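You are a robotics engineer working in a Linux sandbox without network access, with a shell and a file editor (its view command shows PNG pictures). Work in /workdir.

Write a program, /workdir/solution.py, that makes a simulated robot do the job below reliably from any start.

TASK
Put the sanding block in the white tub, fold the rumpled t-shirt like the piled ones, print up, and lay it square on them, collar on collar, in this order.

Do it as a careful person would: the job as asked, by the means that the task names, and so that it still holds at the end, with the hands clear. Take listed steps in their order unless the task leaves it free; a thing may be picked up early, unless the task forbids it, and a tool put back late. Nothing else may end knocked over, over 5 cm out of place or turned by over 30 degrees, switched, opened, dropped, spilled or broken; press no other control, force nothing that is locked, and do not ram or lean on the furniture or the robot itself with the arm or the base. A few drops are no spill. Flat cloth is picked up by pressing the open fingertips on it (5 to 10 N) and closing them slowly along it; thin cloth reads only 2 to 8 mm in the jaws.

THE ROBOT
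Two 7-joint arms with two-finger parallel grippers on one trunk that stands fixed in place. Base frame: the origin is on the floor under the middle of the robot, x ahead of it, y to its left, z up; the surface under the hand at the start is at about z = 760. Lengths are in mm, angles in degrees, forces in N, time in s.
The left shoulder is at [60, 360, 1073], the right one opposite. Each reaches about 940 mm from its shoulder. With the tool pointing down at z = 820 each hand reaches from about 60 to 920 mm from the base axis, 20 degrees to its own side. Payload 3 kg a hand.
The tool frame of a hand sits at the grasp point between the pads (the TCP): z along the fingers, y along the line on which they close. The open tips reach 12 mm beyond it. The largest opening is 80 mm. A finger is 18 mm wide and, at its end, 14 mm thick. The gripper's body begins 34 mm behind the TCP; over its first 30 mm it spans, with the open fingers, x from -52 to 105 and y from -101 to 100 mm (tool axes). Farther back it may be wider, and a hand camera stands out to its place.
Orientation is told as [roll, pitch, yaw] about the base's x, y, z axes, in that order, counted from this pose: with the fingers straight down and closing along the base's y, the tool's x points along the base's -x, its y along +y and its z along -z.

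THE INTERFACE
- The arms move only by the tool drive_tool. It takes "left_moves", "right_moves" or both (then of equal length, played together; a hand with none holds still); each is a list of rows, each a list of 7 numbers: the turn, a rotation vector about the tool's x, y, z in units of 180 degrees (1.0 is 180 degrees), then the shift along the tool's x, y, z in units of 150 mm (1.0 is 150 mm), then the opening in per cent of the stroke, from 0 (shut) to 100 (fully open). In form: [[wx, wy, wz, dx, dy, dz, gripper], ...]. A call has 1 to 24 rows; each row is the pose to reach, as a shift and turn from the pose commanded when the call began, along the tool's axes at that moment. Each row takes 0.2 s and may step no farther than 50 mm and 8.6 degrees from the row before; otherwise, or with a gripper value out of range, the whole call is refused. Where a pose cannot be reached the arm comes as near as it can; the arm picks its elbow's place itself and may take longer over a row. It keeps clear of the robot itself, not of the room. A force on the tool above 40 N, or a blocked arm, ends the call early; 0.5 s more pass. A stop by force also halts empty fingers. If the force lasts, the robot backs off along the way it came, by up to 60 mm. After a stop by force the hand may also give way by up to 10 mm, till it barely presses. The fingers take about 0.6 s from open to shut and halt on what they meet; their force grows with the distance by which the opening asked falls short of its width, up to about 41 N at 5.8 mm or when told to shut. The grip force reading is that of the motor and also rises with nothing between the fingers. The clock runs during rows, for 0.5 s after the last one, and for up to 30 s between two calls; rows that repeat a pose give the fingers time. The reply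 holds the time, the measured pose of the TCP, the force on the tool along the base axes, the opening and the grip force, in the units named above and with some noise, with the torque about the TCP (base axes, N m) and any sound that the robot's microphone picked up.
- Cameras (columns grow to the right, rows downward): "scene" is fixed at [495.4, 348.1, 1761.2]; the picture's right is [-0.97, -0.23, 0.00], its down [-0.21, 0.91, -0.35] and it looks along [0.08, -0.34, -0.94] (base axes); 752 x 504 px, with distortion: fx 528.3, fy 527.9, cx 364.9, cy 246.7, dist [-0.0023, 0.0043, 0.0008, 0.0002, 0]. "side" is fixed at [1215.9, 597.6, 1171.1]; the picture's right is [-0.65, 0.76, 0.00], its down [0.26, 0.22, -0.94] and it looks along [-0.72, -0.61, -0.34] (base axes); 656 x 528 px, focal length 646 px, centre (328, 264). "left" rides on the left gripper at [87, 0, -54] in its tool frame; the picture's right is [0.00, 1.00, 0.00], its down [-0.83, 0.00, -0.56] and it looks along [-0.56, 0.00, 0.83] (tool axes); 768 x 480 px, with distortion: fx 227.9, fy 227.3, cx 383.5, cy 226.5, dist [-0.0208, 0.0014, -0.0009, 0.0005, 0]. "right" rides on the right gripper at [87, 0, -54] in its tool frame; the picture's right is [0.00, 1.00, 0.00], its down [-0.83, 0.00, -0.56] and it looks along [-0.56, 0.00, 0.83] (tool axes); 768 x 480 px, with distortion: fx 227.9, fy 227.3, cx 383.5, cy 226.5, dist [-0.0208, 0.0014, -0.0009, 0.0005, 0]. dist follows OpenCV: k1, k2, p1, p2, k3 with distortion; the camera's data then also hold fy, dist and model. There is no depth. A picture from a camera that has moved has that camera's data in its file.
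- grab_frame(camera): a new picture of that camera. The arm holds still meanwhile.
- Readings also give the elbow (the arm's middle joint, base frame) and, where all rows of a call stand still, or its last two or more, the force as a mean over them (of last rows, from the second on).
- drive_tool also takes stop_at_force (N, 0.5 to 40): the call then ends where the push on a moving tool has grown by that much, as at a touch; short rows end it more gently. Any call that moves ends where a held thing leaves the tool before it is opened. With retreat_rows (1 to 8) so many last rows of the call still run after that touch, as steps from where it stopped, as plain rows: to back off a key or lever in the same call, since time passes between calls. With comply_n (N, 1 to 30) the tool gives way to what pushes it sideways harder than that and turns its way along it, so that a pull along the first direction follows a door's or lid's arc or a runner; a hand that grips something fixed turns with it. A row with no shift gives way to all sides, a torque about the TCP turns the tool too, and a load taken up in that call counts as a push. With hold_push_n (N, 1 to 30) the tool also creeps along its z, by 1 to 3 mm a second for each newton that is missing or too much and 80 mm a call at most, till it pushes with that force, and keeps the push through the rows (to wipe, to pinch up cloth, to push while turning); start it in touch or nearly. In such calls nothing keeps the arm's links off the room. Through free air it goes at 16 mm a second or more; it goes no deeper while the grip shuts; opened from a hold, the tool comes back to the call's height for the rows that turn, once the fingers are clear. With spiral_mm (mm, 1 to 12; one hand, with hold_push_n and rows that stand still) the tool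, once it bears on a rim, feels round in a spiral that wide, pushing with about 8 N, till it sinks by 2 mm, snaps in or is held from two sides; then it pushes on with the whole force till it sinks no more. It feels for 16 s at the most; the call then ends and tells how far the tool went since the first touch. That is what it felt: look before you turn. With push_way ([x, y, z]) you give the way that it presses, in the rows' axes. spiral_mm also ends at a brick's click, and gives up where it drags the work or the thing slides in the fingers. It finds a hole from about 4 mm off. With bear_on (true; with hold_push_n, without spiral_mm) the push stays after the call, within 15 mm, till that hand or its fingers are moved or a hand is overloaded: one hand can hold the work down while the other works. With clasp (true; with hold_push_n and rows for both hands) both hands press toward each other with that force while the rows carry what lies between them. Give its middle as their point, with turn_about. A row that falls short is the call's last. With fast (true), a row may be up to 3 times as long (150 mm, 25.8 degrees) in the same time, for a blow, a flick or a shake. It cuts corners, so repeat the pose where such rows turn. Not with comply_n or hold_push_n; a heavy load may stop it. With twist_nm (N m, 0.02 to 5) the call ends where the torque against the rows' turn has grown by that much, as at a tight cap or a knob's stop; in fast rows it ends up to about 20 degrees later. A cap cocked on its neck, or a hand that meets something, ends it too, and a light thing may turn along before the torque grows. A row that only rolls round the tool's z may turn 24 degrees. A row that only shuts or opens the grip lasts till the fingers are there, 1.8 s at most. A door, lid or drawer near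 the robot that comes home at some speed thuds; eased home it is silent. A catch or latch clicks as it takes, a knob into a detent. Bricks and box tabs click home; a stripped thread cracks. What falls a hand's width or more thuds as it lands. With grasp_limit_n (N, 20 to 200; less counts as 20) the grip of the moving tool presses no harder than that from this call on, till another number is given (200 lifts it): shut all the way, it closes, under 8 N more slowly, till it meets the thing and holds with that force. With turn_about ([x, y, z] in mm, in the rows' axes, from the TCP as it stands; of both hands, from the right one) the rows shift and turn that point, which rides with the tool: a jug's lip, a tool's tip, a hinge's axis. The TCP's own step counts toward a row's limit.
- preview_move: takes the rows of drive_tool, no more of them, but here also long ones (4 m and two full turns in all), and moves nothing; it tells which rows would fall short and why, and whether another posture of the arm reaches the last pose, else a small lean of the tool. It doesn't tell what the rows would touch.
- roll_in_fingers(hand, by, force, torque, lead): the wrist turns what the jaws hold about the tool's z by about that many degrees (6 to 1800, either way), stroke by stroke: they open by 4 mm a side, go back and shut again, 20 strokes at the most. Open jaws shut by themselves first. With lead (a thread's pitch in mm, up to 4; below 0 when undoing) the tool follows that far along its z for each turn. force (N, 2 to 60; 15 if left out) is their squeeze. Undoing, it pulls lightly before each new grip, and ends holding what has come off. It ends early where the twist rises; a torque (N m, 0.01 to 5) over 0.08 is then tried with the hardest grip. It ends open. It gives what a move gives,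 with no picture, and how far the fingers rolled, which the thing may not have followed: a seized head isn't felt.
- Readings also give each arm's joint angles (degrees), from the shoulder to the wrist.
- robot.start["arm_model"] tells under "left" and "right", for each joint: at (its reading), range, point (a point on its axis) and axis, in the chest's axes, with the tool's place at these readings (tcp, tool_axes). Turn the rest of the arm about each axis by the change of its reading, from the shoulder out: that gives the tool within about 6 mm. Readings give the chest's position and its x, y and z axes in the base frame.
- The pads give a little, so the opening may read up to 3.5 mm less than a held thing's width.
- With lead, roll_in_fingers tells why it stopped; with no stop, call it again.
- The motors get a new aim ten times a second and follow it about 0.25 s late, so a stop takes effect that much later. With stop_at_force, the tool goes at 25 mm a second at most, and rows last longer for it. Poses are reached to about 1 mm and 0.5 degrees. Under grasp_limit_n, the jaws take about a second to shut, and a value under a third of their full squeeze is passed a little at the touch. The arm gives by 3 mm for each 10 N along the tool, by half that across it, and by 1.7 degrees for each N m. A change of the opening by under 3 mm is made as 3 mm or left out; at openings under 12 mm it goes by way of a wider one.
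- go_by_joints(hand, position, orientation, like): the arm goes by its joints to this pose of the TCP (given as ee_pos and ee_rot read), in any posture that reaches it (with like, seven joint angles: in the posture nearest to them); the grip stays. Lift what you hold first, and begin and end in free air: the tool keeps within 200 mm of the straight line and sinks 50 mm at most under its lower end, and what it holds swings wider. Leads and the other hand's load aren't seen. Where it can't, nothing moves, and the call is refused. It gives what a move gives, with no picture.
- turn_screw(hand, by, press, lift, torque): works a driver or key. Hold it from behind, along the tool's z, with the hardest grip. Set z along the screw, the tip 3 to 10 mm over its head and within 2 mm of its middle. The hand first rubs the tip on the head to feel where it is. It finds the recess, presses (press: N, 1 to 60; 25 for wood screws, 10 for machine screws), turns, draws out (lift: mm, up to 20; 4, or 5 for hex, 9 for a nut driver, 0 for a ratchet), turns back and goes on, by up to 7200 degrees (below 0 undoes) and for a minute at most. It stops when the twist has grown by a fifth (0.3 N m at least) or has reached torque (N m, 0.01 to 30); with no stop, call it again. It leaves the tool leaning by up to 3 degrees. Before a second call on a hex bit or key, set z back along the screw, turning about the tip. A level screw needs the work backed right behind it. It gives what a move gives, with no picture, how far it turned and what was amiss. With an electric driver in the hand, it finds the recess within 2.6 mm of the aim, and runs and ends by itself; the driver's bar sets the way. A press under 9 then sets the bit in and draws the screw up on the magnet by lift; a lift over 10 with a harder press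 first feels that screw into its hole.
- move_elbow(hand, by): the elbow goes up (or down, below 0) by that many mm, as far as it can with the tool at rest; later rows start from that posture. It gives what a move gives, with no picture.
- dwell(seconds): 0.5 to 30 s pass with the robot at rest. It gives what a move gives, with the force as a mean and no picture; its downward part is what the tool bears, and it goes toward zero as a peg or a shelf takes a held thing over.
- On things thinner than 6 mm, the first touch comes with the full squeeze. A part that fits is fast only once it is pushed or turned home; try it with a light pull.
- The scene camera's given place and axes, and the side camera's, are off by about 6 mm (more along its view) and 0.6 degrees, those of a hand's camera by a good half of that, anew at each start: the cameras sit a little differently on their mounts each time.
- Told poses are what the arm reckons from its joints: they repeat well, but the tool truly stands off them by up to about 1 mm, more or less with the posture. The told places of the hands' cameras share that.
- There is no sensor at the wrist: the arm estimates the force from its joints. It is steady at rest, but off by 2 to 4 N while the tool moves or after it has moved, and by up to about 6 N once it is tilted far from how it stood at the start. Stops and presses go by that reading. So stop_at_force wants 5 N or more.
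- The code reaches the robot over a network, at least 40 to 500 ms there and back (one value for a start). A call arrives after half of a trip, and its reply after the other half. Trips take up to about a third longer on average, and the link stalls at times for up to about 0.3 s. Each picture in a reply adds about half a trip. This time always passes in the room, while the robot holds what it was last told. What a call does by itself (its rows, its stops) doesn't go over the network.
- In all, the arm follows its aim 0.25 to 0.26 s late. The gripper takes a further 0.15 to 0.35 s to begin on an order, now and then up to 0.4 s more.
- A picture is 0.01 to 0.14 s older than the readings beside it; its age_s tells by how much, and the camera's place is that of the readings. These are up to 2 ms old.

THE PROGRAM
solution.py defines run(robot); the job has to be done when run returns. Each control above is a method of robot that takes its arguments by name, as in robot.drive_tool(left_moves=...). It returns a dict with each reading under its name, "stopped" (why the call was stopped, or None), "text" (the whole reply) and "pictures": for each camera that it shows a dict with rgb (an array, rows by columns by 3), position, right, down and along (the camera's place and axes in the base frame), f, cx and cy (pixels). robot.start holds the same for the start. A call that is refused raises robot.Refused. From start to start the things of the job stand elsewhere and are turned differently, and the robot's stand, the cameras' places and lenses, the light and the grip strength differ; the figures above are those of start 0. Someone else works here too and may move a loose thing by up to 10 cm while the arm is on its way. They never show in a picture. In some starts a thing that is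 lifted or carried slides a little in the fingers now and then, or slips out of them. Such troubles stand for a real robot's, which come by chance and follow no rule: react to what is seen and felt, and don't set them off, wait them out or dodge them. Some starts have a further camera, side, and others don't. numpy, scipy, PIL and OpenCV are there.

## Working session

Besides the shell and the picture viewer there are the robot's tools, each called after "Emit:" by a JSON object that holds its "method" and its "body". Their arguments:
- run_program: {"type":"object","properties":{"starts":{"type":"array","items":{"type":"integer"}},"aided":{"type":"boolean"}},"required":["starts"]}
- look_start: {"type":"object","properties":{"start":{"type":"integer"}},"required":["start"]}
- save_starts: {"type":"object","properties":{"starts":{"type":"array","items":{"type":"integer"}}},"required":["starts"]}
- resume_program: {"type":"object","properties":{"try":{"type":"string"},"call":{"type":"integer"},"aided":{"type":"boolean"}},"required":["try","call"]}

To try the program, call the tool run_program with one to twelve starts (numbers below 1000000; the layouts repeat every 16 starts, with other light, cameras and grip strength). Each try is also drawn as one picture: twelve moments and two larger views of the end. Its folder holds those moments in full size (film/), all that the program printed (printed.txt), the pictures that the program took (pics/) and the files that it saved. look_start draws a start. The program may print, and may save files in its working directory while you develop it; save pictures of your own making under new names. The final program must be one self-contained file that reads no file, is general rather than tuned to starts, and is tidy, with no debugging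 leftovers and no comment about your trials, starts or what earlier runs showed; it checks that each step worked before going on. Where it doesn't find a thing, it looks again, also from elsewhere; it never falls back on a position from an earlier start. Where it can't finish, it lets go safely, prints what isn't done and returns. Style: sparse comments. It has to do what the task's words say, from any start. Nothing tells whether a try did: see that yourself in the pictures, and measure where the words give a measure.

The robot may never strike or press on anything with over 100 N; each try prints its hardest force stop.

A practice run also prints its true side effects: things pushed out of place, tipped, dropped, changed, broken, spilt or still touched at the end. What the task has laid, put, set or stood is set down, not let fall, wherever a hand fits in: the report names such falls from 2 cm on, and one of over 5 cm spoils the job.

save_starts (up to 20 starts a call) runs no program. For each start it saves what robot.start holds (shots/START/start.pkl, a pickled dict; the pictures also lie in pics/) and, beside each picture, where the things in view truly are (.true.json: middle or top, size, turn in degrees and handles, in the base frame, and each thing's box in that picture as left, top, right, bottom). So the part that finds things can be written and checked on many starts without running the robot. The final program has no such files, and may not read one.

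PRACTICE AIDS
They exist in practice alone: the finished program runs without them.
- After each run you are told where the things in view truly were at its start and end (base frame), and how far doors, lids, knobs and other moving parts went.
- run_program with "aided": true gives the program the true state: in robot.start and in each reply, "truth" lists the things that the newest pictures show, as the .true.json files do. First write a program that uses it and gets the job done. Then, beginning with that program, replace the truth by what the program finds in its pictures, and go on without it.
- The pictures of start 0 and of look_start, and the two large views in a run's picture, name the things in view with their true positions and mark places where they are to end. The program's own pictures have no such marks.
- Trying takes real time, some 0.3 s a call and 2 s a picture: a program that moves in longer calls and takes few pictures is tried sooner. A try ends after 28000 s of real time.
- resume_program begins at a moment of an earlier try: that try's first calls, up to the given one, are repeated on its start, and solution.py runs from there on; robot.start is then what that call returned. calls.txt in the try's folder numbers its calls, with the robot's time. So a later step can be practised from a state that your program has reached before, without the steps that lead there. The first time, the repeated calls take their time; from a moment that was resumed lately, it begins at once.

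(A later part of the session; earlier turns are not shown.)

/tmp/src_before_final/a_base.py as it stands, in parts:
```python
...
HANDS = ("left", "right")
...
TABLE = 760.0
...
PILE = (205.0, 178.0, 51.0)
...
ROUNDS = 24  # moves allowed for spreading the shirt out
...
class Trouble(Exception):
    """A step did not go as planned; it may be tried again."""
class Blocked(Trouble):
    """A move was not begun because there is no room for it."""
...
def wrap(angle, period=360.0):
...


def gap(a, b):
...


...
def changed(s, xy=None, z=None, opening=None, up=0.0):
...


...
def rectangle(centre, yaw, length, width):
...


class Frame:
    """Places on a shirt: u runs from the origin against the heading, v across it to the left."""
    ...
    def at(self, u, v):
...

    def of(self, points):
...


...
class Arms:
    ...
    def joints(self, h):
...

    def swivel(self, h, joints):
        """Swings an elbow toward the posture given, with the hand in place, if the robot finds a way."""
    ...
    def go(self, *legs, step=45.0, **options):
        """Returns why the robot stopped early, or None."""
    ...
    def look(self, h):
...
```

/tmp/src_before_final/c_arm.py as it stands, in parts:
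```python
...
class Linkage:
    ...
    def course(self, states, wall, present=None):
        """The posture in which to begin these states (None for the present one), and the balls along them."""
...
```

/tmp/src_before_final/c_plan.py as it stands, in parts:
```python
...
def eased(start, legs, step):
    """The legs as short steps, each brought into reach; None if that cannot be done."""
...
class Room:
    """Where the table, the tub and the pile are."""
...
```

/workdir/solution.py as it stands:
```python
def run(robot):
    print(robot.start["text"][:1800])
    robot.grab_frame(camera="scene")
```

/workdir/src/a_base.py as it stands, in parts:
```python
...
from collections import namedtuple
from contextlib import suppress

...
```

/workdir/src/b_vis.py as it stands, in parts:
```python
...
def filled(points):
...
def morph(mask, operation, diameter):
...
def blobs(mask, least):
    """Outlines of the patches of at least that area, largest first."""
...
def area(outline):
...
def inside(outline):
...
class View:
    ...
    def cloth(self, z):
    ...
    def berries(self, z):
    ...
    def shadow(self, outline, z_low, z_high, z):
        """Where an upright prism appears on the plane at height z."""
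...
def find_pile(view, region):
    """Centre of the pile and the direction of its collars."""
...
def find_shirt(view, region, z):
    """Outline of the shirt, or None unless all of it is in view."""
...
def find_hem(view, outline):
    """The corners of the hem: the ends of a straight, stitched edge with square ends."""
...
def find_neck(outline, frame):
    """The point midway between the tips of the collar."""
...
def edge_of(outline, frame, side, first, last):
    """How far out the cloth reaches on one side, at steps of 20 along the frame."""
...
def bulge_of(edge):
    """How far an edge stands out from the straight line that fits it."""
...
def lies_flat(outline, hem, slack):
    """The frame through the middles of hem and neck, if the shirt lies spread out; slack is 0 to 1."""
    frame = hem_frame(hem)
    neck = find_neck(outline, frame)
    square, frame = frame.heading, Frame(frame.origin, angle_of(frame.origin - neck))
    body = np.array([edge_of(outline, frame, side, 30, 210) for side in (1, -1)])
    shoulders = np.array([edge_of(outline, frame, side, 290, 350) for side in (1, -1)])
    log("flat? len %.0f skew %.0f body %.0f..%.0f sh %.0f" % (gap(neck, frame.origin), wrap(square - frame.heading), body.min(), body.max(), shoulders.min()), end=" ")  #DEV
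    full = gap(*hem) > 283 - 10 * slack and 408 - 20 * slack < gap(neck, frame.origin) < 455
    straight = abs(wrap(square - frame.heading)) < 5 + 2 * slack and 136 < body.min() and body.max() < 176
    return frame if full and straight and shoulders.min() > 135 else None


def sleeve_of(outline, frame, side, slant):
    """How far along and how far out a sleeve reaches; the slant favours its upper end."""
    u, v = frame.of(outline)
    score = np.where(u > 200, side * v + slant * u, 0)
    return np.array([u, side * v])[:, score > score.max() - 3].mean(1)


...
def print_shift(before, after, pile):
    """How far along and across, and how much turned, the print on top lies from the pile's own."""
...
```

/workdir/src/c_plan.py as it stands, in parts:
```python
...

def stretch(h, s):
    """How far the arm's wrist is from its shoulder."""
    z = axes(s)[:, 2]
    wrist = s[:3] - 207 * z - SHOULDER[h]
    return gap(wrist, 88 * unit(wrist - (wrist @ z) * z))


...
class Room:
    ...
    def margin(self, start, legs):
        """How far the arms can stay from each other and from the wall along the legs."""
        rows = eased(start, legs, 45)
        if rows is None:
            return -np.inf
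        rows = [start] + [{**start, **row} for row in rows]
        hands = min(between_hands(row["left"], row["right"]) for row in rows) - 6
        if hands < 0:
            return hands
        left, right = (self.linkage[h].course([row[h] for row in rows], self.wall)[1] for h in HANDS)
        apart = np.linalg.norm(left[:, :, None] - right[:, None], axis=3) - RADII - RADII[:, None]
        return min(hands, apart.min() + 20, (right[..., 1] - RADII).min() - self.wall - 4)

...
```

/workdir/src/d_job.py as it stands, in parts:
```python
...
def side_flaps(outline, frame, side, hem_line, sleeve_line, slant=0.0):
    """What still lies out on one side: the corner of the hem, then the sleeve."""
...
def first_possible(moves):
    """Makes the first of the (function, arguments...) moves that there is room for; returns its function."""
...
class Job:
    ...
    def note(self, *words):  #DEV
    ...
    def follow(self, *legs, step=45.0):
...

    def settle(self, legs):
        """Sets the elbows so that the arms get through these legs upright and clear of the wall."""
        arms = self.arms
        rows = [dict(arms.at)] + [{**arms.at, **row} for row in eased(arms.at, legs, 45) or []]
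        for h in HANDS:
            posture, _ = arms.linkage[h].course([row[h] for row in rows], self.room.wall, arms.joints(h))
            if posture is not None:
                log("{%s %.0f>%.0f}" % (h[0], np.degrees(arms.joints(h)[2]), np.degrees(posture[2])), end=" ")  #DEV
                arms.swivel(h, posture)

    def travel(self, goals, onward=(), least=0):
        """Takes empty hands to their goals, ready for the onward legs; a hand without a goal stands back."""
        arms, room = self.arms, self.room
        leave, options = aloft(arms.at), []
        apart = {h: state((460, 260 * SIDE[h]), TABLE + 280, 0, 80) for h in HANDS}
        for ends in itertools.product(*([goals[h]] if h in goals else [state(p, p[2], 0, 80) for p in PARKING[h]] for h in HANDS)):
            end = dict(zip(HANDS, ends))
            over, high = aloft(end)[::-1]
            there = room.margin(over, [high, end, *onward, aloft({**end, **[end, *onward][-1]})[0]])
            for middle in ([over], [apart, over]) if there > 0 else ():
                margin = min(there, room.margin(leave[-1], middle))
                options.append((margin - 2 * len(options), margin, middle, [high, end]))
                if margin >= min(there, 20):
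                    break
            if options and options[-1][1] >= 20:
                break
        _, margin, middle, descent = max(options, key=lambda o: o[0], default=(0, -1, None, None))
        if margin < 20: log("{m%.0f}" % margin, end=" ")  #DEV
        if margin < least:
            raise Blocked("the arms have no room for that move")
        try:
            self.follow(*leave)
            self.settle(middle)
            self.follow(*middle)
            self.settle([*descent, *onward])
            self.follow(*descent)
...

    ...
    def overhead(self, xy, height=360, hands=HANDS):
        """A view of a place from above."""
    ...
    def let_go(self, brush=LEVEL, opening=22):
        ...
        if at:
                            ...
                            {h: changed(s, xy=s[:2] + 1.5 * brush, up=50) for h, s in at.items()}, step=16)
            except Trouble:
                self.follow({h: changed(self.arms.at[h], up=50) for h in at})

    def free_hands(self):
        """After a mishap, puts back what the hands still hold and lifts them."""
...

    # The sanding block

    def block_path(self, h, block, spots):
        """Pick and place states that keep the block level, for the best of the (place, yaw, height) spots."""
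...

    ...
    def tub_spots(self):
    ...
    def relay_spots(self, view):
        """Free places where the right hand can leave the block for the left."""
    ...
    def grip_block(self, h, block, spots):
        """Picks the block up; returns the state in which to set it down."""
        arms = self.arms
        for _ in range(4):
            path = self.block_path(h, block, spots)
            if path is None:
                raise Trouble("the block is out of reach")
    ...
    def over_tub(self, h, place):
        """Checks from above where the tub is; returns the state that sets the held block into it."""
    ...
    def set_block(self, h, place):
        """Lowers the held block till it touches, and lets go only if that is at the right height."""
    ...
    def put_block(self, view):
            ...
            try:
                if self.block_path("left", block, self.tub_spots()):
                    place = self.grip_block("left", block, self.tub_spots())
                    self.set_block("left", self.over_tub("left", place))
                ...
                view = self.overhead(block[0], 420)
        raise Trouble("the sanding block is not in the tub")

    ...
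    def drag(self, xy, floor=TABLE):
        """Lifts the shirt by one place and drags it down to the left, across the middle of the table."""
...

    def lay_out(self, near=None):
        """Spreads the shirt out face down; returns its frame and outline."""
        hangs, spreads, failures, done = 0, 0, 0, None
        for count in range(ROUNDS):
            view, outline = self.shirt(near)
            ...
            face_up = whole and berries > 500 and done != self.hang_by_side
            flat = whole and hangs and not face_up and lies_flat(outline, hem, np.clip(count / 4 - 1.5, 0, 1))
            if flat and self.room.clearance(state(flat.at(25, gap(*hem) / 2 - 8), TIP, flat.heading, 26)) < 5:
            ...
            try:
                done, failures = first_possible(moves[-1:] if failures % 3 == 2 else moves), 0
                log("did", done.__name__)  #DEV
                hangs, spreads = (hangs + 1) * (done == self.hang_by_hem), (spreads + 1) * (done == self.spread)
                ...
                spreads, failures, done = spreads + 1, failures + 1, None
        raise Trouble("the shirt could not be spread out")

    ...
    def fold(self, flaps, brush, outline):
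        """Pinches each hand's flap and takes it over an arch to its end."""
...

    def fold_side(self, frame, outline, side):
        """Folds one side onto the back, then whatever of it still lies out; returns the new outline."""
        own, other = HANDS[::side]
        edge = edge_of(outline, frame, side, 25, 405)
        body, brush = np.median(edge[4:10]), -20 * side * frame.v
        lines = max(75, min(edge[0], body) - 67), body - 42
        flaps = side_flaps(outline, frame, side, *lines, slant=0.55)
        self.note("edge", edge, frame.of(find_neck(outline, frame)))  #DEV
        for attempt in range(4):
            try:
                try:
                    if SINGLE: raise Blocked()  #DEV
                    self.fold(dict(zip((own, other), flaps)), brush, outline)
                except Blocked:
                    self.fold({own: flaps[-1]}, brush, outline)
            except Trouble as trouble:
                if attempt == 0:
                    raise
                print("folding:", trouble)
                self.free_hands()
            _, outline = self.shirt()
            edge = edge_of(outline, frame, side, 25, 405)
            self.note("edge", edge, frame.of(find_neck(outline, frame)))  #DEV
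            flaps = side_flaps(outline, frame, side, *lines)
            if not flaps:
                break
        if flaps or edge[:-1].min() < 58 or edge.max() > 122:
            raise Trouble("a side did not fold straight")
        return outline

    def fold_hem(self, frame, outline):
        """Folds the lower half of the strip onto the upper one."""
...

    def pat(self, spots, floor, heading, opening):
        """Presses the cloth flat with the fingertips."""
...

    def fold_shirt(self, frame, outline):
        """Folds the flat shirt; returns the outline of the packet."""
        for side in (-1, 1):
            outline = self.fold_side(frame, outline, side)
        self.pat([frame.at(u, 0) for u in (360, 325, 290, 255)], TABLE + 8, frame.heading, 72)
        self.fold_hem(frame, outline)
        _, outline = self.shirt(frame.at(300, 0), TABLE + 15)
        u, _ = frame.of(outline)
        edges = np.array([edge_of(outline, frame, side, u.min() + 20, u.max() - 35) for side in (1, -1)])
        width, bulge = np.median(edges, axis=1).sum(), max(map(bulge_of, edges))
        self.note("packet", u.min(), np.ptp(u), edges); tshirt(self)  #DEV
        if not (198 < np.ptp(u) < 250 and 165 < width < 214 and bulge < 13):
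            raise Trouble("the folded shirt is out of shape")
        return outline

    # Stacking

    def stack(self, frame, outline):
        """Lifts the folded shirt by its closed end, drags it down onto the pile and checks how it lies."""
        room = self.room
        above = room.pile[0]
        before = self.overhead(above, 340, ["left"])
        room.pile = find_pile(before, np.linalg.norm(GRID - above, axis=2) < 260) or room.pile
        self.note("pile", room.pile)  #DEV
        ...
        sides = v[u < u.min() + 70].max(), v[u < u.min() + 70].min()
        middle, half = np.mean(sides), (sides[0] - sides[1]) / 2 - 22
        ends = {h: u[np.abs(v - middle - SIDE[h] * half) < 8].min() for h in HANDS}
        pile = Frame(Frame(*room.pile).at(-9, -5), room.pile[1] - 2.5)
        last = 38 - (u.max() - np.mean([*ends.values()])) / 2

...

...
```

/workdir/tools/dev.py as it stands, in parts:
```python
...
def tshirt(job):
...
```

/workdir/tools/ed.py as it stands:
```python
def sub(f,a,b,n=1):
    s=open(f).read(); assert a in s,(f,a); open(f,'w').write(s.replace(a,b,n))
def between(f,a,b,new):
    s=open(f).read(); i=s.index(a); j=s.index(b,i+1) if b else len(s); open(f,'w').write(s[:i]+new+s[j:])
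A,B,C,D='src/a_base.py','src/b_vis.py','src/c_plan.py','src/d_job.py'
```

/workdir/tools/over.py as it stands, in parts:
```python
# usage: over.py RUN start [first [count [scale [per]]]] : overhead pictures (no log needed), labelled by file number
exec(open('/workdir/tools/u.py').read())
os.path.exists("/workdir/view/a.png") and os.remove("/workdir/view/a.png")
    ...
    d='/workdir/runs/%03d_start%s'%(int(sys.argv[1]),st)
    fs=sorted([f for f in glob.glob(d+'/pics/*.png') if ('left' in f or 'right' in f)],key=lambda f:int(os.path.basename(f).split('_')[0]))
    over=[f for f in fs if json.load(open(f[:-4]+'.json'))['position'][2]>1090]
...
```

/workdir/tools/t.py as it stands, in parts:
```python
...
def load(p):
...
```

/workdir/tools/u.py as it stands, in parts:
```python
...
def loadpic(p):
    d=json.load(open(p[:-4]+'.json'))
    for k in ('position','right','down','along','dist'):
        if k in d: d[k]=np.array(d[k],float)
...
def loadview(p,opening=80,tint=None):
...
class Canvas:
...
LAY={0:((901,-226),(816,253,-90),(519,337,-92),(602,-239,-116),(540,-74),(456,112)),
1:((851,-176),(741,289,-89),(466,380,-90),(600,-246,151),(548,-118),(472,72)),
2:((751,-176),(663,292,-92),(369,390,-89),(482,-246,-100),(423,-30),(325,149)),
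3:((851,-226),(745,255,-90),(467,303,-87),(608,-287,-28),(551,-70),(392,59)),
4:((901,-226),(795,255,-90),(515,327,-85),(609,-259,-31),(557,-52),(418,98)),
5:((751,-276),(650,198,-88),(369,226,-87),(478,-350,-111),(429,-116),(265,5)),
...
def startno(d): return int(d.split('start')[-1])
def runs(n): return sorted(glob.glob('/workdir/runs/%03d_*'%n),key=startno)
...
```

View /workdir/view/a.png

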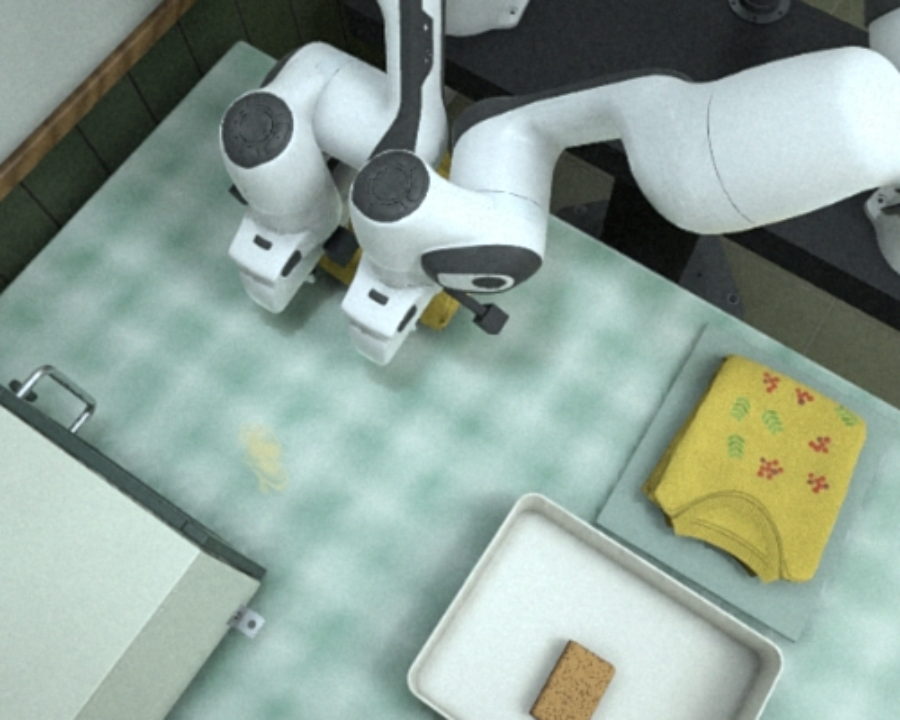

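```bash
cd /workdir; cat > tools/stat.py <<'EOF'
# usage: stat.py RUN : strips, packets and final placement from the pictures alone
exec(open('/workdir/tools/u.py').read())
log=lambda *a,**k:None
def pics(d):
    fs=sorted([f for f in glob.glob(d+'/pics/*.png') if ('left' in f or 'right' in f)],key=lambda f:int(os.path.basename(f).split('_')[0]))
    return [f for f in fs if json.load(open(f[:-4]+'.json'))['position'][2]>1090]
def r(x): return str(np.round(x).astype(int).tolist()).replace(' ','')
mode=sys.argv[2] if len(sys.argv)>2 else 'final'
ALL=[]
for run in sys.argv[1].split(','):
  for d in runs(int(run)):
    st=startno(d); dd,t,p=LAY[st%16][:3]
    room=Room((dd[0]-548,dd[1]-342,dd[0]),(np.array(t[:2],float),t[2]),(np.array(p[:2],float)-[11,3],p[2]+90),None)
    fs=pics(d)
    if mode=='strip':
        def shirt(f,z=TABLE+5):
            v=loadview(f); pile=v.shadow(rectangle(*room.pile,PILE[0]+36,PILE[1]+30),TABLE+9,TABLE+PILE[2],z)
            return v,find_shirt(v,room.top()&~filled(pile),z)
        for i,f in enumerate(fs[4:12],4):
            v,o=shirt(f)
            hem=o is not None and find_hem(v,o)
            fr=hem and lies_flat(o,hem,0)
            if fr:
                print(st,'flat L',r(edge_of(o,fr,1,25,405)[[0,2,5,8]]),'R',r(edge_of(o,fr,-1,25,405)[[0,2,5,8]]),'sleeves',r([sleeve_of(o,fr,s,.55) for s in (1,-1)]),end=' ')
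                v,o=shirt(fs[i+2]); print('strip L',r(edge_of(o,fr,1,25,405)[::2]),'R',r(edge_of(o,fr,-1,25,405)[::2]))
                break
    else:
        L=[f for f in fs if 'left' in f][-3:]
        true=Frame(np.array(p[:2],float),p[2]+90)
        b=loadview(L[0]); fp=find_pile(b,np.linalg.norm(GRID-p[:2],axis=2)<260)
        near=np.linalg.norm(GRID-p[:2],axis=2)<190
        E=[];ends=[]
        for side,f in zip((1,-1),L[1:]):
            v=loadview(f); o=blobs(morph(v.cloth(TABLE+PILE[2]+14)&near,cv2.MORPH_OPEN,6),20000)
            if not o: break
            E.append(edge_of(o[0],true,side,-80,80)); u,w=true.of(o[0]); ends.append((-u.min(),-u.max()))
        if len(E)<2 or fp is None: print(st,'-'); continue
        mid=(E[0]-E[1])/2; turn=-np.degrees(np.polyfit(np.arange(-80,81,20),mid,1)[0])
        sh=[print_shift(b,loadview(f),fp) for f in L[1:]]
        row=[*(-np.array(true.of(fp[0]))*[1,-1]),wrap(fp[1]-true.heading),mid.mean(),turn,np.mean(E)*2,*np.mean(ends,0),max(E[0])-94.5,max(E[1])-94.5]
        ALL.append(row)
        print(st,'found pile',r(row[:3]),'| shift %.0f turn %.1f width %.0f ends %.0f %.0f out L %.0f R %.0f'%tuple(row[3:]),'bulge',r([bulge_of(e) for e in E]),'print',[s and r(s) for s in sh])
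if ALL: print(np.round(np.mean(ALL,0),1).tolist(),np.round(np.std(ALL,0),1).tolist())
EOF
mv tools/stat.py tools/stats.py; python3 tools/stats.py 58 strip; python3 tools/stats.py 58,50
```

```text
200 flat L [156,158,160,162] R [152,152,149,148] sleeves [[350,200],[340,206]] strip L [150,137,118,105,100,98,97,98,96,90] R [77,83,84,86,89,92,93,95,97,92]
201 flat L [155,158,157,156] R [149,152,157,158] sleeves [[351,185],[345,191]] strip L [87,88,91,92,92,91,90,92,93,92] R [73,80,81,85,88,91,91,94,95,96]
202 flat L [151,153,154,158] R [161,161,157,156] sleeves [[342,197],[362,182]] strip L [76,79,81,85,87,90,92,96,98,104] R [81,82,85,87,88,90,91,93,96,98]
203 flat L [160,162,160,162] R [150,154,152,156] sleeves [[355,182],[344,200]] strip L [76,84,90,94,96,98,100,106,106,108] R [76,76,78,80,82,82,84,86,84,80]
204 flat L [158,161,163,164] R [154,153,151,147] sleeves [[339,219],[355,165]] strip L [86,91,93,96,97,97,96,97,99,100] R [79,82,85,86,86,91,92,102,93,94]
205 flat L [156,159,162,164] R [154,153,152,153] sleeves [[348,197],[357,179]] strip L [64,71,78,87,92,95,96,99,100,100] R [90,91,94,95,97,94,91,92,93,90]
206 flat L [154,156,157,158] R [157,156,157,156] sleeves [[317,213],[339,182]] strip L [57,56,65,71,78,82,85,92,98,98] R [91,92,96,97,96,96,97,97,96,96]
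207 flat L [152,154,154,153] R [152,152,154,154] sleeves [[349,192],[327,218]] strip L [72,70,78,84,91,95,97,99,101,101] R [80,84,88,92,95,97,97,99,101,97]
208 flat L [151,152,151,153] R [155,158,158,159] sleeves [[358,174],[345,195]] strip L [61,62,66,77,83,90,95,101,102,102] R [83,86,92,95,97,96,98,103,103,104]
209 flat L [154,155,156,158] R [154,155,154,153] sleeves [[299,216],[361,177]] strip L [66,69,76,81,86,89,91,94,97,100] R [90,91,94,94,93,92,93,100,97,96]
210 flat L [151,154,153,154] R [157,161,161,160] sleeves [[364,179],[348,195]] strip L [73,76,79,79,88,93,94,103,101,102] R [83,88,96,99,100,101,102,104,107,104]
211 flat L [156,157,156,157] R [153,156,155,155] sleeves [[361,191],[335,194]] strip L [66,67,69,74,79,81,82,87,90,92] R [84,89,95,98,100,101,102,103,105,102]
200 found pile [-2,-2,-2] | shift -6 turn -4.2 width 196 ends 124 -118 out L 3 R 15 bulge [2,4] print ['[-22,2,3]', '[-24,-2,3]']
201 found pile [1,1,0] | shift -4 turn -5.7 width 193 ends 125 -99 out L 0 R 19 bulge [2,2] print ['[-36,-4,-6]', '[-36,-8,-6]']
202 found pile [-1,1,0] | shift 3 turn 0.3 width 193 ends 121 -103 out L 10 R 4 bulge [2,2] print ['[-24,0,3]', '[-22,-4,0]']
203 found pile [-6,7,-2] | shift 7 turn -2.6 width 192 ends 120 -114 out L 11 R 2 bulge [2,6] print ['[-26,-4,0]', '[-26,-4,0]']
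204 found pile [-7,-5,-2] | shift -16 turn -1.8 width 196 ends 118 -119 out L -10 R 28 bulge [2,7] print ['[-28,-2,-3]', '[-28,-8,-3]']
205 found pile [-5,-2,-3] | shift -2 turn -3.7 width 187 ends 121 -109 out L 2 R 7 bulge [2,3] print ['[-32,16,0]', '[-34,12,0]']
206 found pile [-2,-8,0] | shift -15 turn 0.8 width 188 ends 134 -117 out L -10 R 18 bulge [1,3] print ['[-40,-10,-6]', '[-40,-14,-6]']
207 found pile [-11,-5,1] | shift -5 turn 2.4 width 199 ends 114 -131 out L 4 R 13 bulge [2,4] print ['[-10,2,6]', '[-10,6,6]']
208 found pile [-9,-4,2] | shift -4 turn 3.9 width 193 ends 122 -127 out L 7 R 8 bulge [3,2] print ['[-30,4,9]', '[-30,6,9]']
209 found pile [-6,-5,0] | shift -4 turn 3.1 width 189 ends 120 -116 out L 4 R 8 bulge [2,3] print ['[-16,0,3]', '[-16,2,3]']
210 found pile [-9,-6,-1] | shift -12 turn -2.2 width 196 ends 116 -124 out L -3 R 21 bulge [5,3] print ['[-18,-4,0]', '[-18,-2,-3]']
211 found pile [-5,-5,-3] | shift -15 turn -4.6 width 205 ends 127 -128 out L -1 R 28 bulge [2,3] print ['[-36,-8,-3]', '[-36,-10,-6]']
21 found pile [-4,3,-1] | shift 8 turn -1.7 width 197 ends 120 -113 out L 13 R 1 bulge [1,1] print ['[-34,10,0]', '[-32,10,-3]']
38 found pile [-8,0,-1] | shift -0 turn -2.1 width 185 ends 119 -125 out L 3 R 3 bulge [5,2] print ['[-20,-6,-3]', '[-20,0,-3]']
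41 found pile [-11,3,-2] | shift 0 turn -0.2 width 183 ends 110 -123 out L 1 R 0 bulge [3,3] print ['[-18,4,3]', '[-16,8,3]']
45 found pile [-2,1,-3] | shift 1 turn -0.9 width 191 ends 123 -114 out L 7 R 5 bulge [3,2] print ['[-32,-6,-3]', '[-32,-4,-3]']
47 found pile [1,-11,0] | shift -24 turn 0.3 width 193 ends 105 -93 out L -17 R 32 bulge [2,4] print ['[-12,-4,0]', '[4,-22,0]']
52 found pile [-4,3,-1] | shift 5 turn -1.2 width 195 ends 119 -111 out L 10 R 6 bulge [1,6] print ['[-36,12,0]', '[-38,10,3]']
55 found pile [-3,1,-1] | shift -1 turn -2.6 width 185 ends 120 -109 out L -2 R 6 bulge [2,4] print ['[-40,-10,-3]', '[-38,-14,-3]']
62 found pile [-8,-5,0] | shift 0 turn 2.1 width 193 ends 119 -125 out L 8 R 8 bulge [4,3] print ['[-24,12,3]', '[-24,10,3]']
[-5.0, -1.8, -1.0, -4.2, -1.0, 192.5, 119.8, -115.8, 2.0, 11.6] [3.5, 4.4, 1.3, 8.1, 2.6, 5.2, 5.9, 9.7, 7.6, 9.5]
```

```bash
cd /workdir; cat > /tmp/q.py <<'EOF'
import sys; sys.argv=['','999']
exec(open('/workdir/tools/stats.py').read())
R=[]
for run,sts in ((58,None),(57,None),(50,None)):
  for d in runs(run):
    st=startno(d); dd,t,p=LAY[st%16][:3]
    room=Room((dd[0]-548,dd[1]-342,dd[0]),(np.array(t[:2],float),t[2]),(np.array(p[:2],float)-[11,3],p[2]+90),None)
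    for i,f in enumerate(pics(d)):
        if i<4 or 'left' in f: continue
        v=loadview(f); z=TABLE+5; pile=v.shadow(rectangle(*room.pile,PILE[0]+36,PILE[1]+30),TABLE+9,TABLE+PILE[2],z)
        o=find_shirt(v,room.top()&~filled(pile),z)
        hem=o is not None and find_hem(v,o)
        fr=hem and lies_flat(o,hem,1)
        if fr and (v.berries(z)&inside(o)).sum()*4<500:
            u,w=fr.of(GRID[inside(o)])
            print(run,st,i,'strict' if lies_flat(o,hem,0) else 'lax   ','L %.0f hem %.0f'%(gap(find_neck(o,fr),fr.origin),gap(*hem)),'area',r(area(o)/1000),'sh area',r([((s*w>100)&(u>240)).sum()*.04 for s in (1,-1)]),r(edge_of(o,fr,1,290,410)),r(edge_of(o,fr,-1,290,410)))
            if run!=50:
                c=Canvas(loadpic(f),dd[0]-590,dd[0]-100,dd[1]-200,dd[1]+300,k=.42,grid=0); cv2.putText(c.im,'%d/%d #%d'%(run,st,i),(5,15),0,.5,(0,0,255),1); R.append(c.im)
per=7
while len(R)%per: R.append(R[0]*0)
cv2.imwrite('/workdir/view/a.png',np.vstack([np.hstack(R[i:i+per]) for i in range(0,len(R),per)]))
EOF
python3 /tmp/q.py
```

```text
58 200 7 strict L 425 hem 301 area 133 sh area [130,124] [197,202,204,202,181,136,82] [200,206,208,207,180,148,95]
58 201 9 strict L 429 hem 294 area 135 sh area [122,130] [194,196,193,189,175,146,98] [200,202,199,193,181,150,104]
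58 202 7 strict L 432 hem 302 area 136 sh area [134,132] [205,206,205,198,177,140,85] [205,205,200,191,182,169,125]
58 203 9 strict L 429 hem 296 area 135 sh area [121,132] [196,196,196,184,178,140,98] [206,208,208,202,188,150,102]
58 204 7 strict L 419 hem 309 area 134 sh area [151,99] [212,227,226,219,188,145,92] [185,183,177,172,163,137,94]
58 205 7 strict L 420 hem 305 area 134 sh area [150,113] [220,216,209,199,190,154,107] [176,185,187,187,176,162,117]
58 206 7 strict L 419 hem 303 area 134 sh area [143,113] [219,221,210,198,176,148,97] [185,189,188,182,168,150,113]
58 206 17 lax    L 411 hem 282 area 119 sh area [68,122] [146,149,159,164,157,106,84] [208,221,219,184,147,108,73]
58 207 7 strict L 426 hem 298 area 131 sh area [99,126] [177,183,191,193,161,115,65] [203,217,219,199,175,149,103]
58 208 5 strict L 419 hem 308 area 134 sh area [124,129] [197,195,187,181,174,146,106] [205,209,207,199,186,164,118]
58 209 8 strict L 421 hem 303 area 134 sh area [133,123] [220,214,200,181,169,138,68] [194,198,196,185,177,148,98]
58 210 7 strict L 431 hem 297 area 135 sh area [125,130] [196,190,187,185,180,148,92] [194,202,203,199,188,164,116]
58 211 7 strict L 428 hem 308 area 135 sh area [125,126] [197,199,199,192,192,138,85] [199,201,199,191,178,160,110]
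58 211 27 lax    L 396 hem 308 area 128 sh area [101,120] [198,182,170,164,138,83,-1000] [237,234,186,144,103,65,-1000]
58 211 28 lax    L 400 hem 279 area 125 sh area [125,97] [202,198,192,186,162,106,53] [182,182,182,176,158,80,-37]
58 211 45 lax    L 420 hem 276 area 120 sh area [81,103] [156,155,155,154,155,153,93] [203,208,198,168,142,98,52]
57 2 13 lax    L 406 hem 301 area 127 sh area [108,94] [196,199,199,181,133,101,72] [170,177,183,185,173,121,54]
57 2 14 strict L 423 hem 292 area 134 sh area [106,157] [180,182,182,181,162,115,80] [227,244,240,213,184,149,102]
57 3 16 strict L 420 hem 287 area 129 sh area [131,93] [208,206,199,189,174,117,77] [167,174,176,170,159,129,84]
57 5 15 lax    L 389 hem 278 area 118 sh area [81,99] [160,163,165,165,152,88,-1000] [178,191,197,165,154,118,-1000]
57 5 16 lax    L 399 hem 275 area 120 sh area [99,84] [173,180,181,177,164,115,-24] [160,168,176,163,150,131,74]
57 5 18 strict L 419 hem 296 area 128 sh area [112,111] [180,184,184,182,170,134,88] [182,186,186,186,180,128,64]
57 7 13 strict L 423 hem 298 area 128 sh area [137,100] [225,236,231,190,148,111,78] [170,175,174,173,171,164,110]
57 9 19 lax    L 396 hem 305 area 122 sh area [99,81] [202,191,181,156,114,65,-49] [172,181,186,179,133,91,51]
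57 9 20 lax    L 407 hem 300 area 125 sh area [102,92] [196,193,180,168,143,97,60] [173,179,184,181,156,106,60]
57 9 21 lax    L 392 hem 285 area 118 sh area [64,99] [161,166,161,150,128,104,-1000] [207,196,174,145,123,62,-1000]
57 9 24 lax    L 408 hem 291 area 124 sh area [115,90] [201,202,201,190,156,94,53] [165,175,181,184,173,127,63]
57 12 12 strict L 433 hem 302 area 135 sh area [138,129] [202,206,214,216,187,147,107] [200,198,192,188,181,159,125]
57 15 20 lax    L 426 hem 280 area 128 sh area [88,137] [168,168,167,162,153,124,91] [199,202,205,204,176,144,99]
50 21 8 strict L 428 hem 303 area 132 sh area [123,120] [205,205,195,178,166,124,77] [187,189,189,188,184,160,107]
50 38 10 strict L 424 hem 304 area 133 sh area [99,140] [170,174,182,181,166,132,83] [229,231,218,203,178,139,84]
50 41 7 strict L 413 hem 295 area 125 sh area [103,108] [198,195,182,173,150,107,60] [191,190,183,180,160,115,66]
50 45 7 strict L 422 hem 299 area 133 sh area [123,125] [200,200,190,183,175,143,92] [194,196,196,195,181,157,120]
50 52 7 strict L 418 hem 308 area 137 sh area [131,132] [200,208,210,198,188,147,95] [196,202,202,194,182,161,119]
50 55 8 strict L 426 hem 299 area 134 sh area [121,126] [198,197,187,181,172,130,75] [192,197,197,193,188,154,105]
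50 62 7 strict L 428 hem 308 area 137 sh area [139,135] [207,205,203,191,179,155,115] [185,199,201,201,197,175,139]
```

View /workdir/view/a.png

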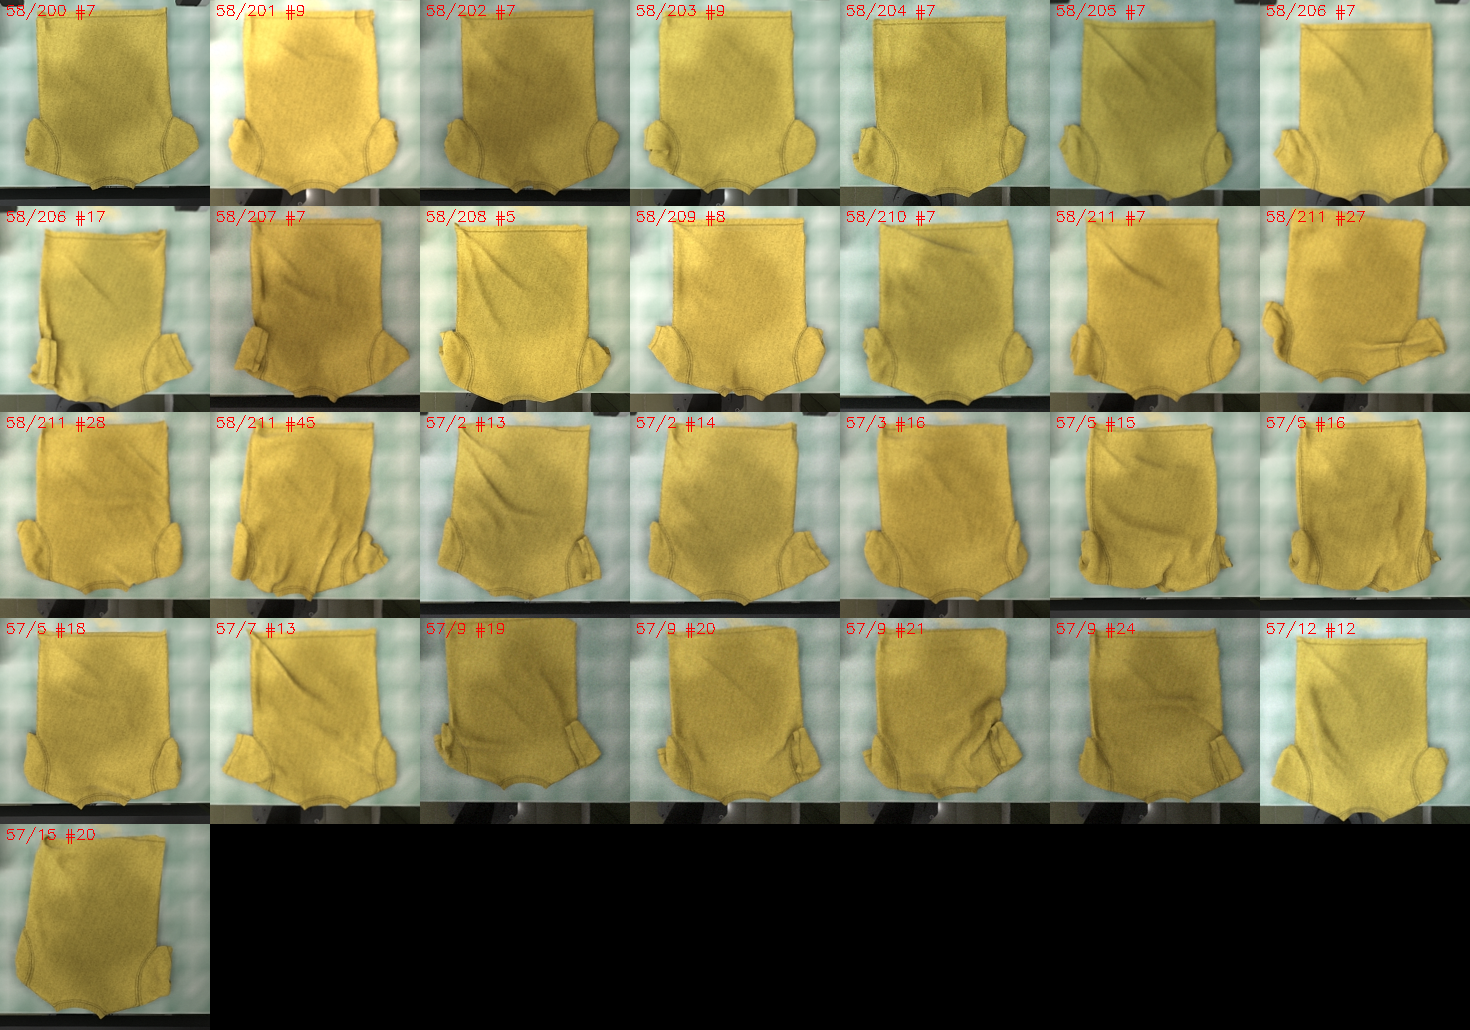

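```bash
cd /workdir; cat > /tmp/e.py <<'EOF'
exec(open('tools/ed.py').read())
sub(A,'from contextlib import suppress','from contextlib import contextmanager, suppress')
# A: elbows also keep the arms apart
sub(C,'''def stretch(h, s):''','''def between_arms(left, right):
    """The least distance between two arms, each given as its balls along a path."""
    return (np.linalg.norm(left[:, :, None] - right[:, None], axis=3) - RADII - RADII[:, None]).min()


def stretch(h, s):''')
sub(C,'''        apart = np.linalg.norm(left[:, :, None] - right[:, None], axis=3) - RADII - RADII[:, None]
        return min(hands, apart.min() + 20, ''','''        return min(hands, between_arms(left, right) + 20, ''')
between(D,'    def settle(','    def travel(','''    def settle(self, legs):
        """Sets the elbows so that the arms get through these legs upright, apart and clear of the wall."""
        arms = self.arms
        rows = [dict(arms.at)] + [{**arms.at, **row} for row in eased(arms.at, legs, 45) or []]
        courses = [[arms.linkage[h].course([row[h] for row in rows], self.room.wall, present) for present in (arms.joints(h), None)]
                   for h in HANDS]

        def merit(pair):
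            return min(16, between_arms(pair[0][1], pair[1][1])) - 3 * sum(posture is not None for posture, _ in pair)

        for h, (posture, _) in zip(HANDS, max(itertools.product(*courses), key=merit)):
            if posture is not None:
                log("{%s %.0f>%.0f}" % (h[0], np.degrees(arms.joints(h)[2]), np.degrees(posture[2])), end=" ")  #DEV
                arms.swivel(h, posture)

''')
sub(D,'''            except Trouble:
                self.follow({h: changed(self.arms.at[h], up=50) for h in at})
''','''            except Trouble:
                self.arms.go({h: changed(self.arms.at[h], up=50) for h in at})
''')
sub(D,'''    # The sanding block
''','''    @contextmanager
    def attempt(self, step):
        """Guards a step that may be tried again: if it fails, says why and frees the hands."""
        try:
            yield
        except Trouble as trouble:
            print(f"{step}: {trouble}")
            log("TROUBLE", step, trouble)  #DEV
            if STOP and step == "shirt": raise  #DEV
            self.free_hands()

    # The sanding block
''')
between(D,'''            try:
                if self.block_path("left"''','''        raise Trouble("the sanding block is not in the tub")''','''            with self.attempt("block"):
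                if self.block_path("left", block, self.tub_spots()):
                    place = self.grip_block("left", block, self.tub_spots())
                    self.set_block("left", self.over_tub("left", place))
                    view = self.overhead(room.tub[0] - [110, 0], hands=["left"])
                else:
                    self.set_block("right", self.grip_block("right", block, self.relay_spots(view)))
                    view = self.arms.look("right")
                continue
            view = self.overhead(block[0], 420)
''')
# D: flatness
sub(D,'''    def lay_out(self, near=None):''','''    def lay_out(self, near, slack):''')
sub(D,'''        for count in range(ROUNDS):''','''        for _ in range(ROUNDS):''')
sub(D,'''np.clip(count / 4 - 1.5, 0, 1)''','slack')
between(B,'    full = gap(*hem)','\n\ndef sleeve_of','''    full = gap(*hem) > 283 - 5 * slack and 408 - 10 * slack < gap(neck, frame.origin) < 455 and area(outline) > 124000
    straight = abs(wrap(square - frame.heading)) < 5 + 2 * slack and 136 < body.min() and body.max() < 176
    return frame if full and straight and shoulders.min() > 155 else None
''')
between(D,'''            try:
                done, failures''','''        raise Trouble("the shirt could not be spread out")''','''            with self.attempt("spreading"):
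                done, failures = first_possible(moves[-1:] if failures % 3 == 2 else moves), 0
                log("did", done.__name__)  #DEV
                hangs, spreads = (hangs + 1) * (done == self.hang_by_hem), (spreads + 1) * (done == self.spread)
                continue
            spreads, failures, done = spreads + 1, failures + 1, None
''')
# B, C: folds are tried again in place
between(D,'    def fold_side(','    def fold_hem(','''    def fold_side(self, frame, outline, side):
        """Folds one side onto the back, then whatever of it still lies out; returns the new outline."""
        own, other = HANDS[::side]
        edge, opposite = (edge_of(outline, frame, s, 25, 405) for s in (side, -side))
        body, brush = np.median(edge[4:10]), -20 * side * frame.v
        lines = max(75, min(edge[0], body) - 67) + 8 * (side == 1), body - 42
        flaps = side_flaps(outline, frame, side, *lines, slant=0.55)
        self.note("edge", edge, frame.of(find_neck(outline, frame)))  #DEV
        for _ in range(5):
            with self.attempt("folding"):
                try:
                    if SINGLE: raise Blocked()  #DEV
                    self.fold(dict(zip((own, other), flaps)), brush, outline)
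                except Blocked:
                    self.fold({own: flaps[-1]}, brush, outline)
            _, outline = self.shirt()
            if abs(np.median(edge_of(outline, frame, -side, 25, 405) - opposite)) > 20:
                raise Trouble("the shirt has moved")
            edge = edge_of(outline, frame, side, 25, 405)
            self.note("edge", edge, frame.of(find_neck(outline, frame)))  #DEV
            flaps = side_flaps(outline, frame, side, *lines, slant=0.55 * (edge[5] > body - 10))
            if not flaps:
                break
        if flaps or edge[:8].min() < 42 or edge[8:-1].min() < 62 or edge.max() > 122:
            raise Trouble("a side did not fold straight")
        return outline

''')
between(D,'    def fold_shirt(','    # Stacking','''    def fold_shirt(self, frame, outline):
        for side in (-1, 1):
            outline = self.fold_side(frame, outline, side)
        self.pat([frame.at(u, 0) for u in (360, 325, 290, 255)], TABLE + 8, frame.heading, 72)
        for _ in range(3):
            with self.attempt("folding"):
                return self.fold_hem(frame, outline)
            _, outline = self.shirt()
            if np.ptp(frame.of(outline)[0]) < 340:
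                return

    def packet(self, frame):
        """The outline of the folded shirt, if that is in shape."""
        _, outline = self.shirt(frame.at(300, 0), TABLE + 15)
        u, _ = frame.of(outline)
        edges = np.array([edge_of(outline, frame, side, u.min() + 20, u.max() - 35) for side in (1, -1)])
        width, bulge = np.median(edges, axis=1).sum(), max(map(bulge_of, edges))
        self.note("packet", u.min(), np.ptp(u), edges); tshirt(self)  #DEV
        if not (198 < np.ptp(u) < 250 and 165 < width < 214 and bulge < 13):
            raise Trouble("the folded shirt is out of shape")
        return outline

''')
sub(D,'''    def stack(self, frame, outline):''','''    def stack(self, frame, outline, inset):''')
sub(D,'''(sides[0] - sides[1]) / 2 - 22''','''(sides[0] - sides[1]) / 2 - inset''')
sub(D,'''.at(-9, -5), room.pile[1] - 2.5)''','''.at(-9, -2), room.pile[1] - 2)''')
between(D,'''        for _ in range(4):
            try:
                if self.stacked:''',None,'''        for slack in (0, 0, 0.5, 1):
            with self.attempt("shirt"):
                if self.stacked:
                    self.drag(room.pile[0] - [30, 40], TABLE + PILE[2] + 8)
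                    self.stacked = False
                frame, outline = self.lay_out(near, slack)
                self.fold_shirt(frame, outline)
                for inset in (22, 16, 12):
                    outline = self.packet(frame)
                    with self.attempt("stacking"):
                        return self.stack(frame, outline, inset)
                    if self.stacked:
                        break
            near = None
        raise Trouble("the shirt could not be folded and stacked neatly")
''')
EOF
python3 /tmp/e.py; python3 tools/final.py; cat tools/plan_all.py; cat tools/fake.py | head -70
```

```text
undefined: set()
1427 lines; longest 141 ; DEV left: []
# usage: plan_all.py layouts trials : planner feasibility of the main path
exec(open('/workdir/tools/fake.py').read())
import sys
log=lambda *a,**k:None
rng=np.random.default_rng(int(sys.argv[3]) if len(sys.argv)>3 else 0)
for n in map(int,sys.argv[1].split(',')):
  for k in range(int(sys.argv[2])):
    job=dev_job(Fake(n),n); room=job.room; job.note=lambda *w:None; job.arms.look=lambda h:h; job.arms.raise_elbow=lambda h:None; job.inspect=lambda b:None
    y=min(room.tub[0][1]-415,room.pile[0][1]-385); x=np.clip(705,room.near+385,room.near+408)+18
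    off=rng.uniform(-1,1,3)*[8,9,4]
    f=Frame(np.array([x,y])+off[:2],1+off[2]); T=tee(f); out=[]
    def pinch(wishes,onward,outline=None):
        try: legs=job.approach(room.plans(wishes,onward))
        except Blocked: out.append('X'); raise
        goals=legs[0]; job.arms.move({h:changed(s,opening=0) for h,s in goals.items()})
        out.append('%s%s'%('/'.join('%.0f^%.0f'%(s[3],np.linalg.norm(s[4:6])) for h,s in sorted(goals.items())),' m%.0f'%room.margin(legs[0],legs) if len(goals)>1 else ''))
        return legs[1:],{h:np.zeros(2) for h in goals}
    job.pinch=pinch; job.shirt=lambda *a:(None,strip(f)); find_pile=lambda *a:None
    for name,step in (('H',lambda:job.hang_by_hem(T,(f.at(0,-152),f.at(0,152)),False)),('R',lambda:job.fold_side(f,T,-1)),('L',lambda:job.fold_side(f,T,1)),('F',lambda:job.fold_hem(f,strip(f,(72,74)))),('S',lambda:job.stack(f,strip(f,(92,92),195,420)))):
        out.append('|'+name)
        try: job.overhead(f.at(200,0)); step()
        except Trouble as t: out.append('FAIL '+str(t)[:20])
    print(n,off.round().astype(int).tolist(),*out,flush=True)
# kinematic stand-in for the robot, for planner checks
exec(open('/workdir/solution.py').read())
import pickle,time
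np.set_printoptions(suppress=True,linewidth=200)
log=print
class Fake:
    Refused=ValueError
    def __init__(s,n):
        s.start=pickle.load(open(f'/workdir/shots/{n}/start.pkl','rb')); s.K={h:Linkage(s.start,h) for h in HANDS}; s.q={h:s.K[h].home.copy() for h in HANDS}; s.t=0; s.w={h:80. for h in HANDS}; s.roll=0
    def reply(s):
        r={'stopped':None,'text':'','time':s.t}
        for h in HANDS:
            p,T,_,_=s.K[h].pose(s.q[h]); r[h+'_ee_pos']=p.tolist(); r[h+'_ee_rot']=Rotation.from_matrix(T@DOWN).as_euler('xyz',degrees=True).tolist(); r[h+'_width']=max(s.w[h],3.); r[h+'_joint angles']=np.degrees(s.q[h]).tolist()
        return r
    def drive_tool(s,**kw):
        for h in HANDS:
            if h+'_moves' in kw:
                p,T,_,_=s.K[h].pose(s.q[h])
                for m in kw[h+'_moves']:
                    G=T@Rotation.from_rotvec(np.array(m[:3])*np.pi).as_matrix(); g=p+T@np.array(m[3:6])*150
                    for _ in range(3):
                        tcp,tool,axis,point=s.K[h].pose(s.q[h]); J=np.vstack([np.cross(axis,tcp-point).T/1000,axis.T]); e=np.r_[(g-tcp)/1000,cv2.Rodrigues(G@tool.T)[0][:,0]]
                        s.q[h]=s.q[h]+J.T@np.linalg.solve(J@J.T+1e-5*np.eye(6),e)
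                    s.w[h]=m[6]*.8; s.roll=max(s.roll,abs(np.degrees(s.q[h][2])))
                n=len(kw[h+'_moves'])
        s.t+=.2*n+.7
        return s.reply()
    def go_by_joints(s,hand,position,orientation,like):
        q=np.radians(like); a=s.K[hand].pose(s.q[hand]); m=s.K[hand].pose((q+s.q[hand])/2); b=s.K[hand].pose(q)
        if gap(a[0],b[0])>3 or gap(a[0],m[0])>25: print('[reset err %.0f swing %.0f]'%(gap(a[0],b[0]),gap(a[0],m[0])),end=' ')
        s.q[hand]=q; s.t+=1.5
        return s.reply()
def blind(job):
    def pinch(wishes,onward,outline=None):
        t=time.time(); goals,*legs=job.approach(job.room.plans(wishes,onward)); job.arms.move({h:changed(s,opening=0) for h,s in goals.items()}); job.status('%.1fs'%(time.time()-t)); return legs,{h:np.zeros(2) for h in goals}
    job.pinch=pinch
    return job
def strip(f,e=(92,92),a=0,b=430):
    return np.array([f.at(u,v) for u in range(a,b+1,2) for v in (e[0],-e[1])]+[f.at(u,v) for v in range(-e[1],e[0]) for u in (a,b)])
def tee(f):
    P=[(0,152),(250,152),(260,165),(300,215),(370,225),(405,150),(430,55),(430,-55),(405,-150),(370,-225),(300,-215),(260,-165),(250,-152),(0,-152)]
    return even(np.array([f.at(*p) for p in P]),2)
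HEMS={0:(770,-152),13:(805,-100),9:(730,-207),2:(622,-105),5:(630,-200),1:(730,-115),15:(618,-108)}
```

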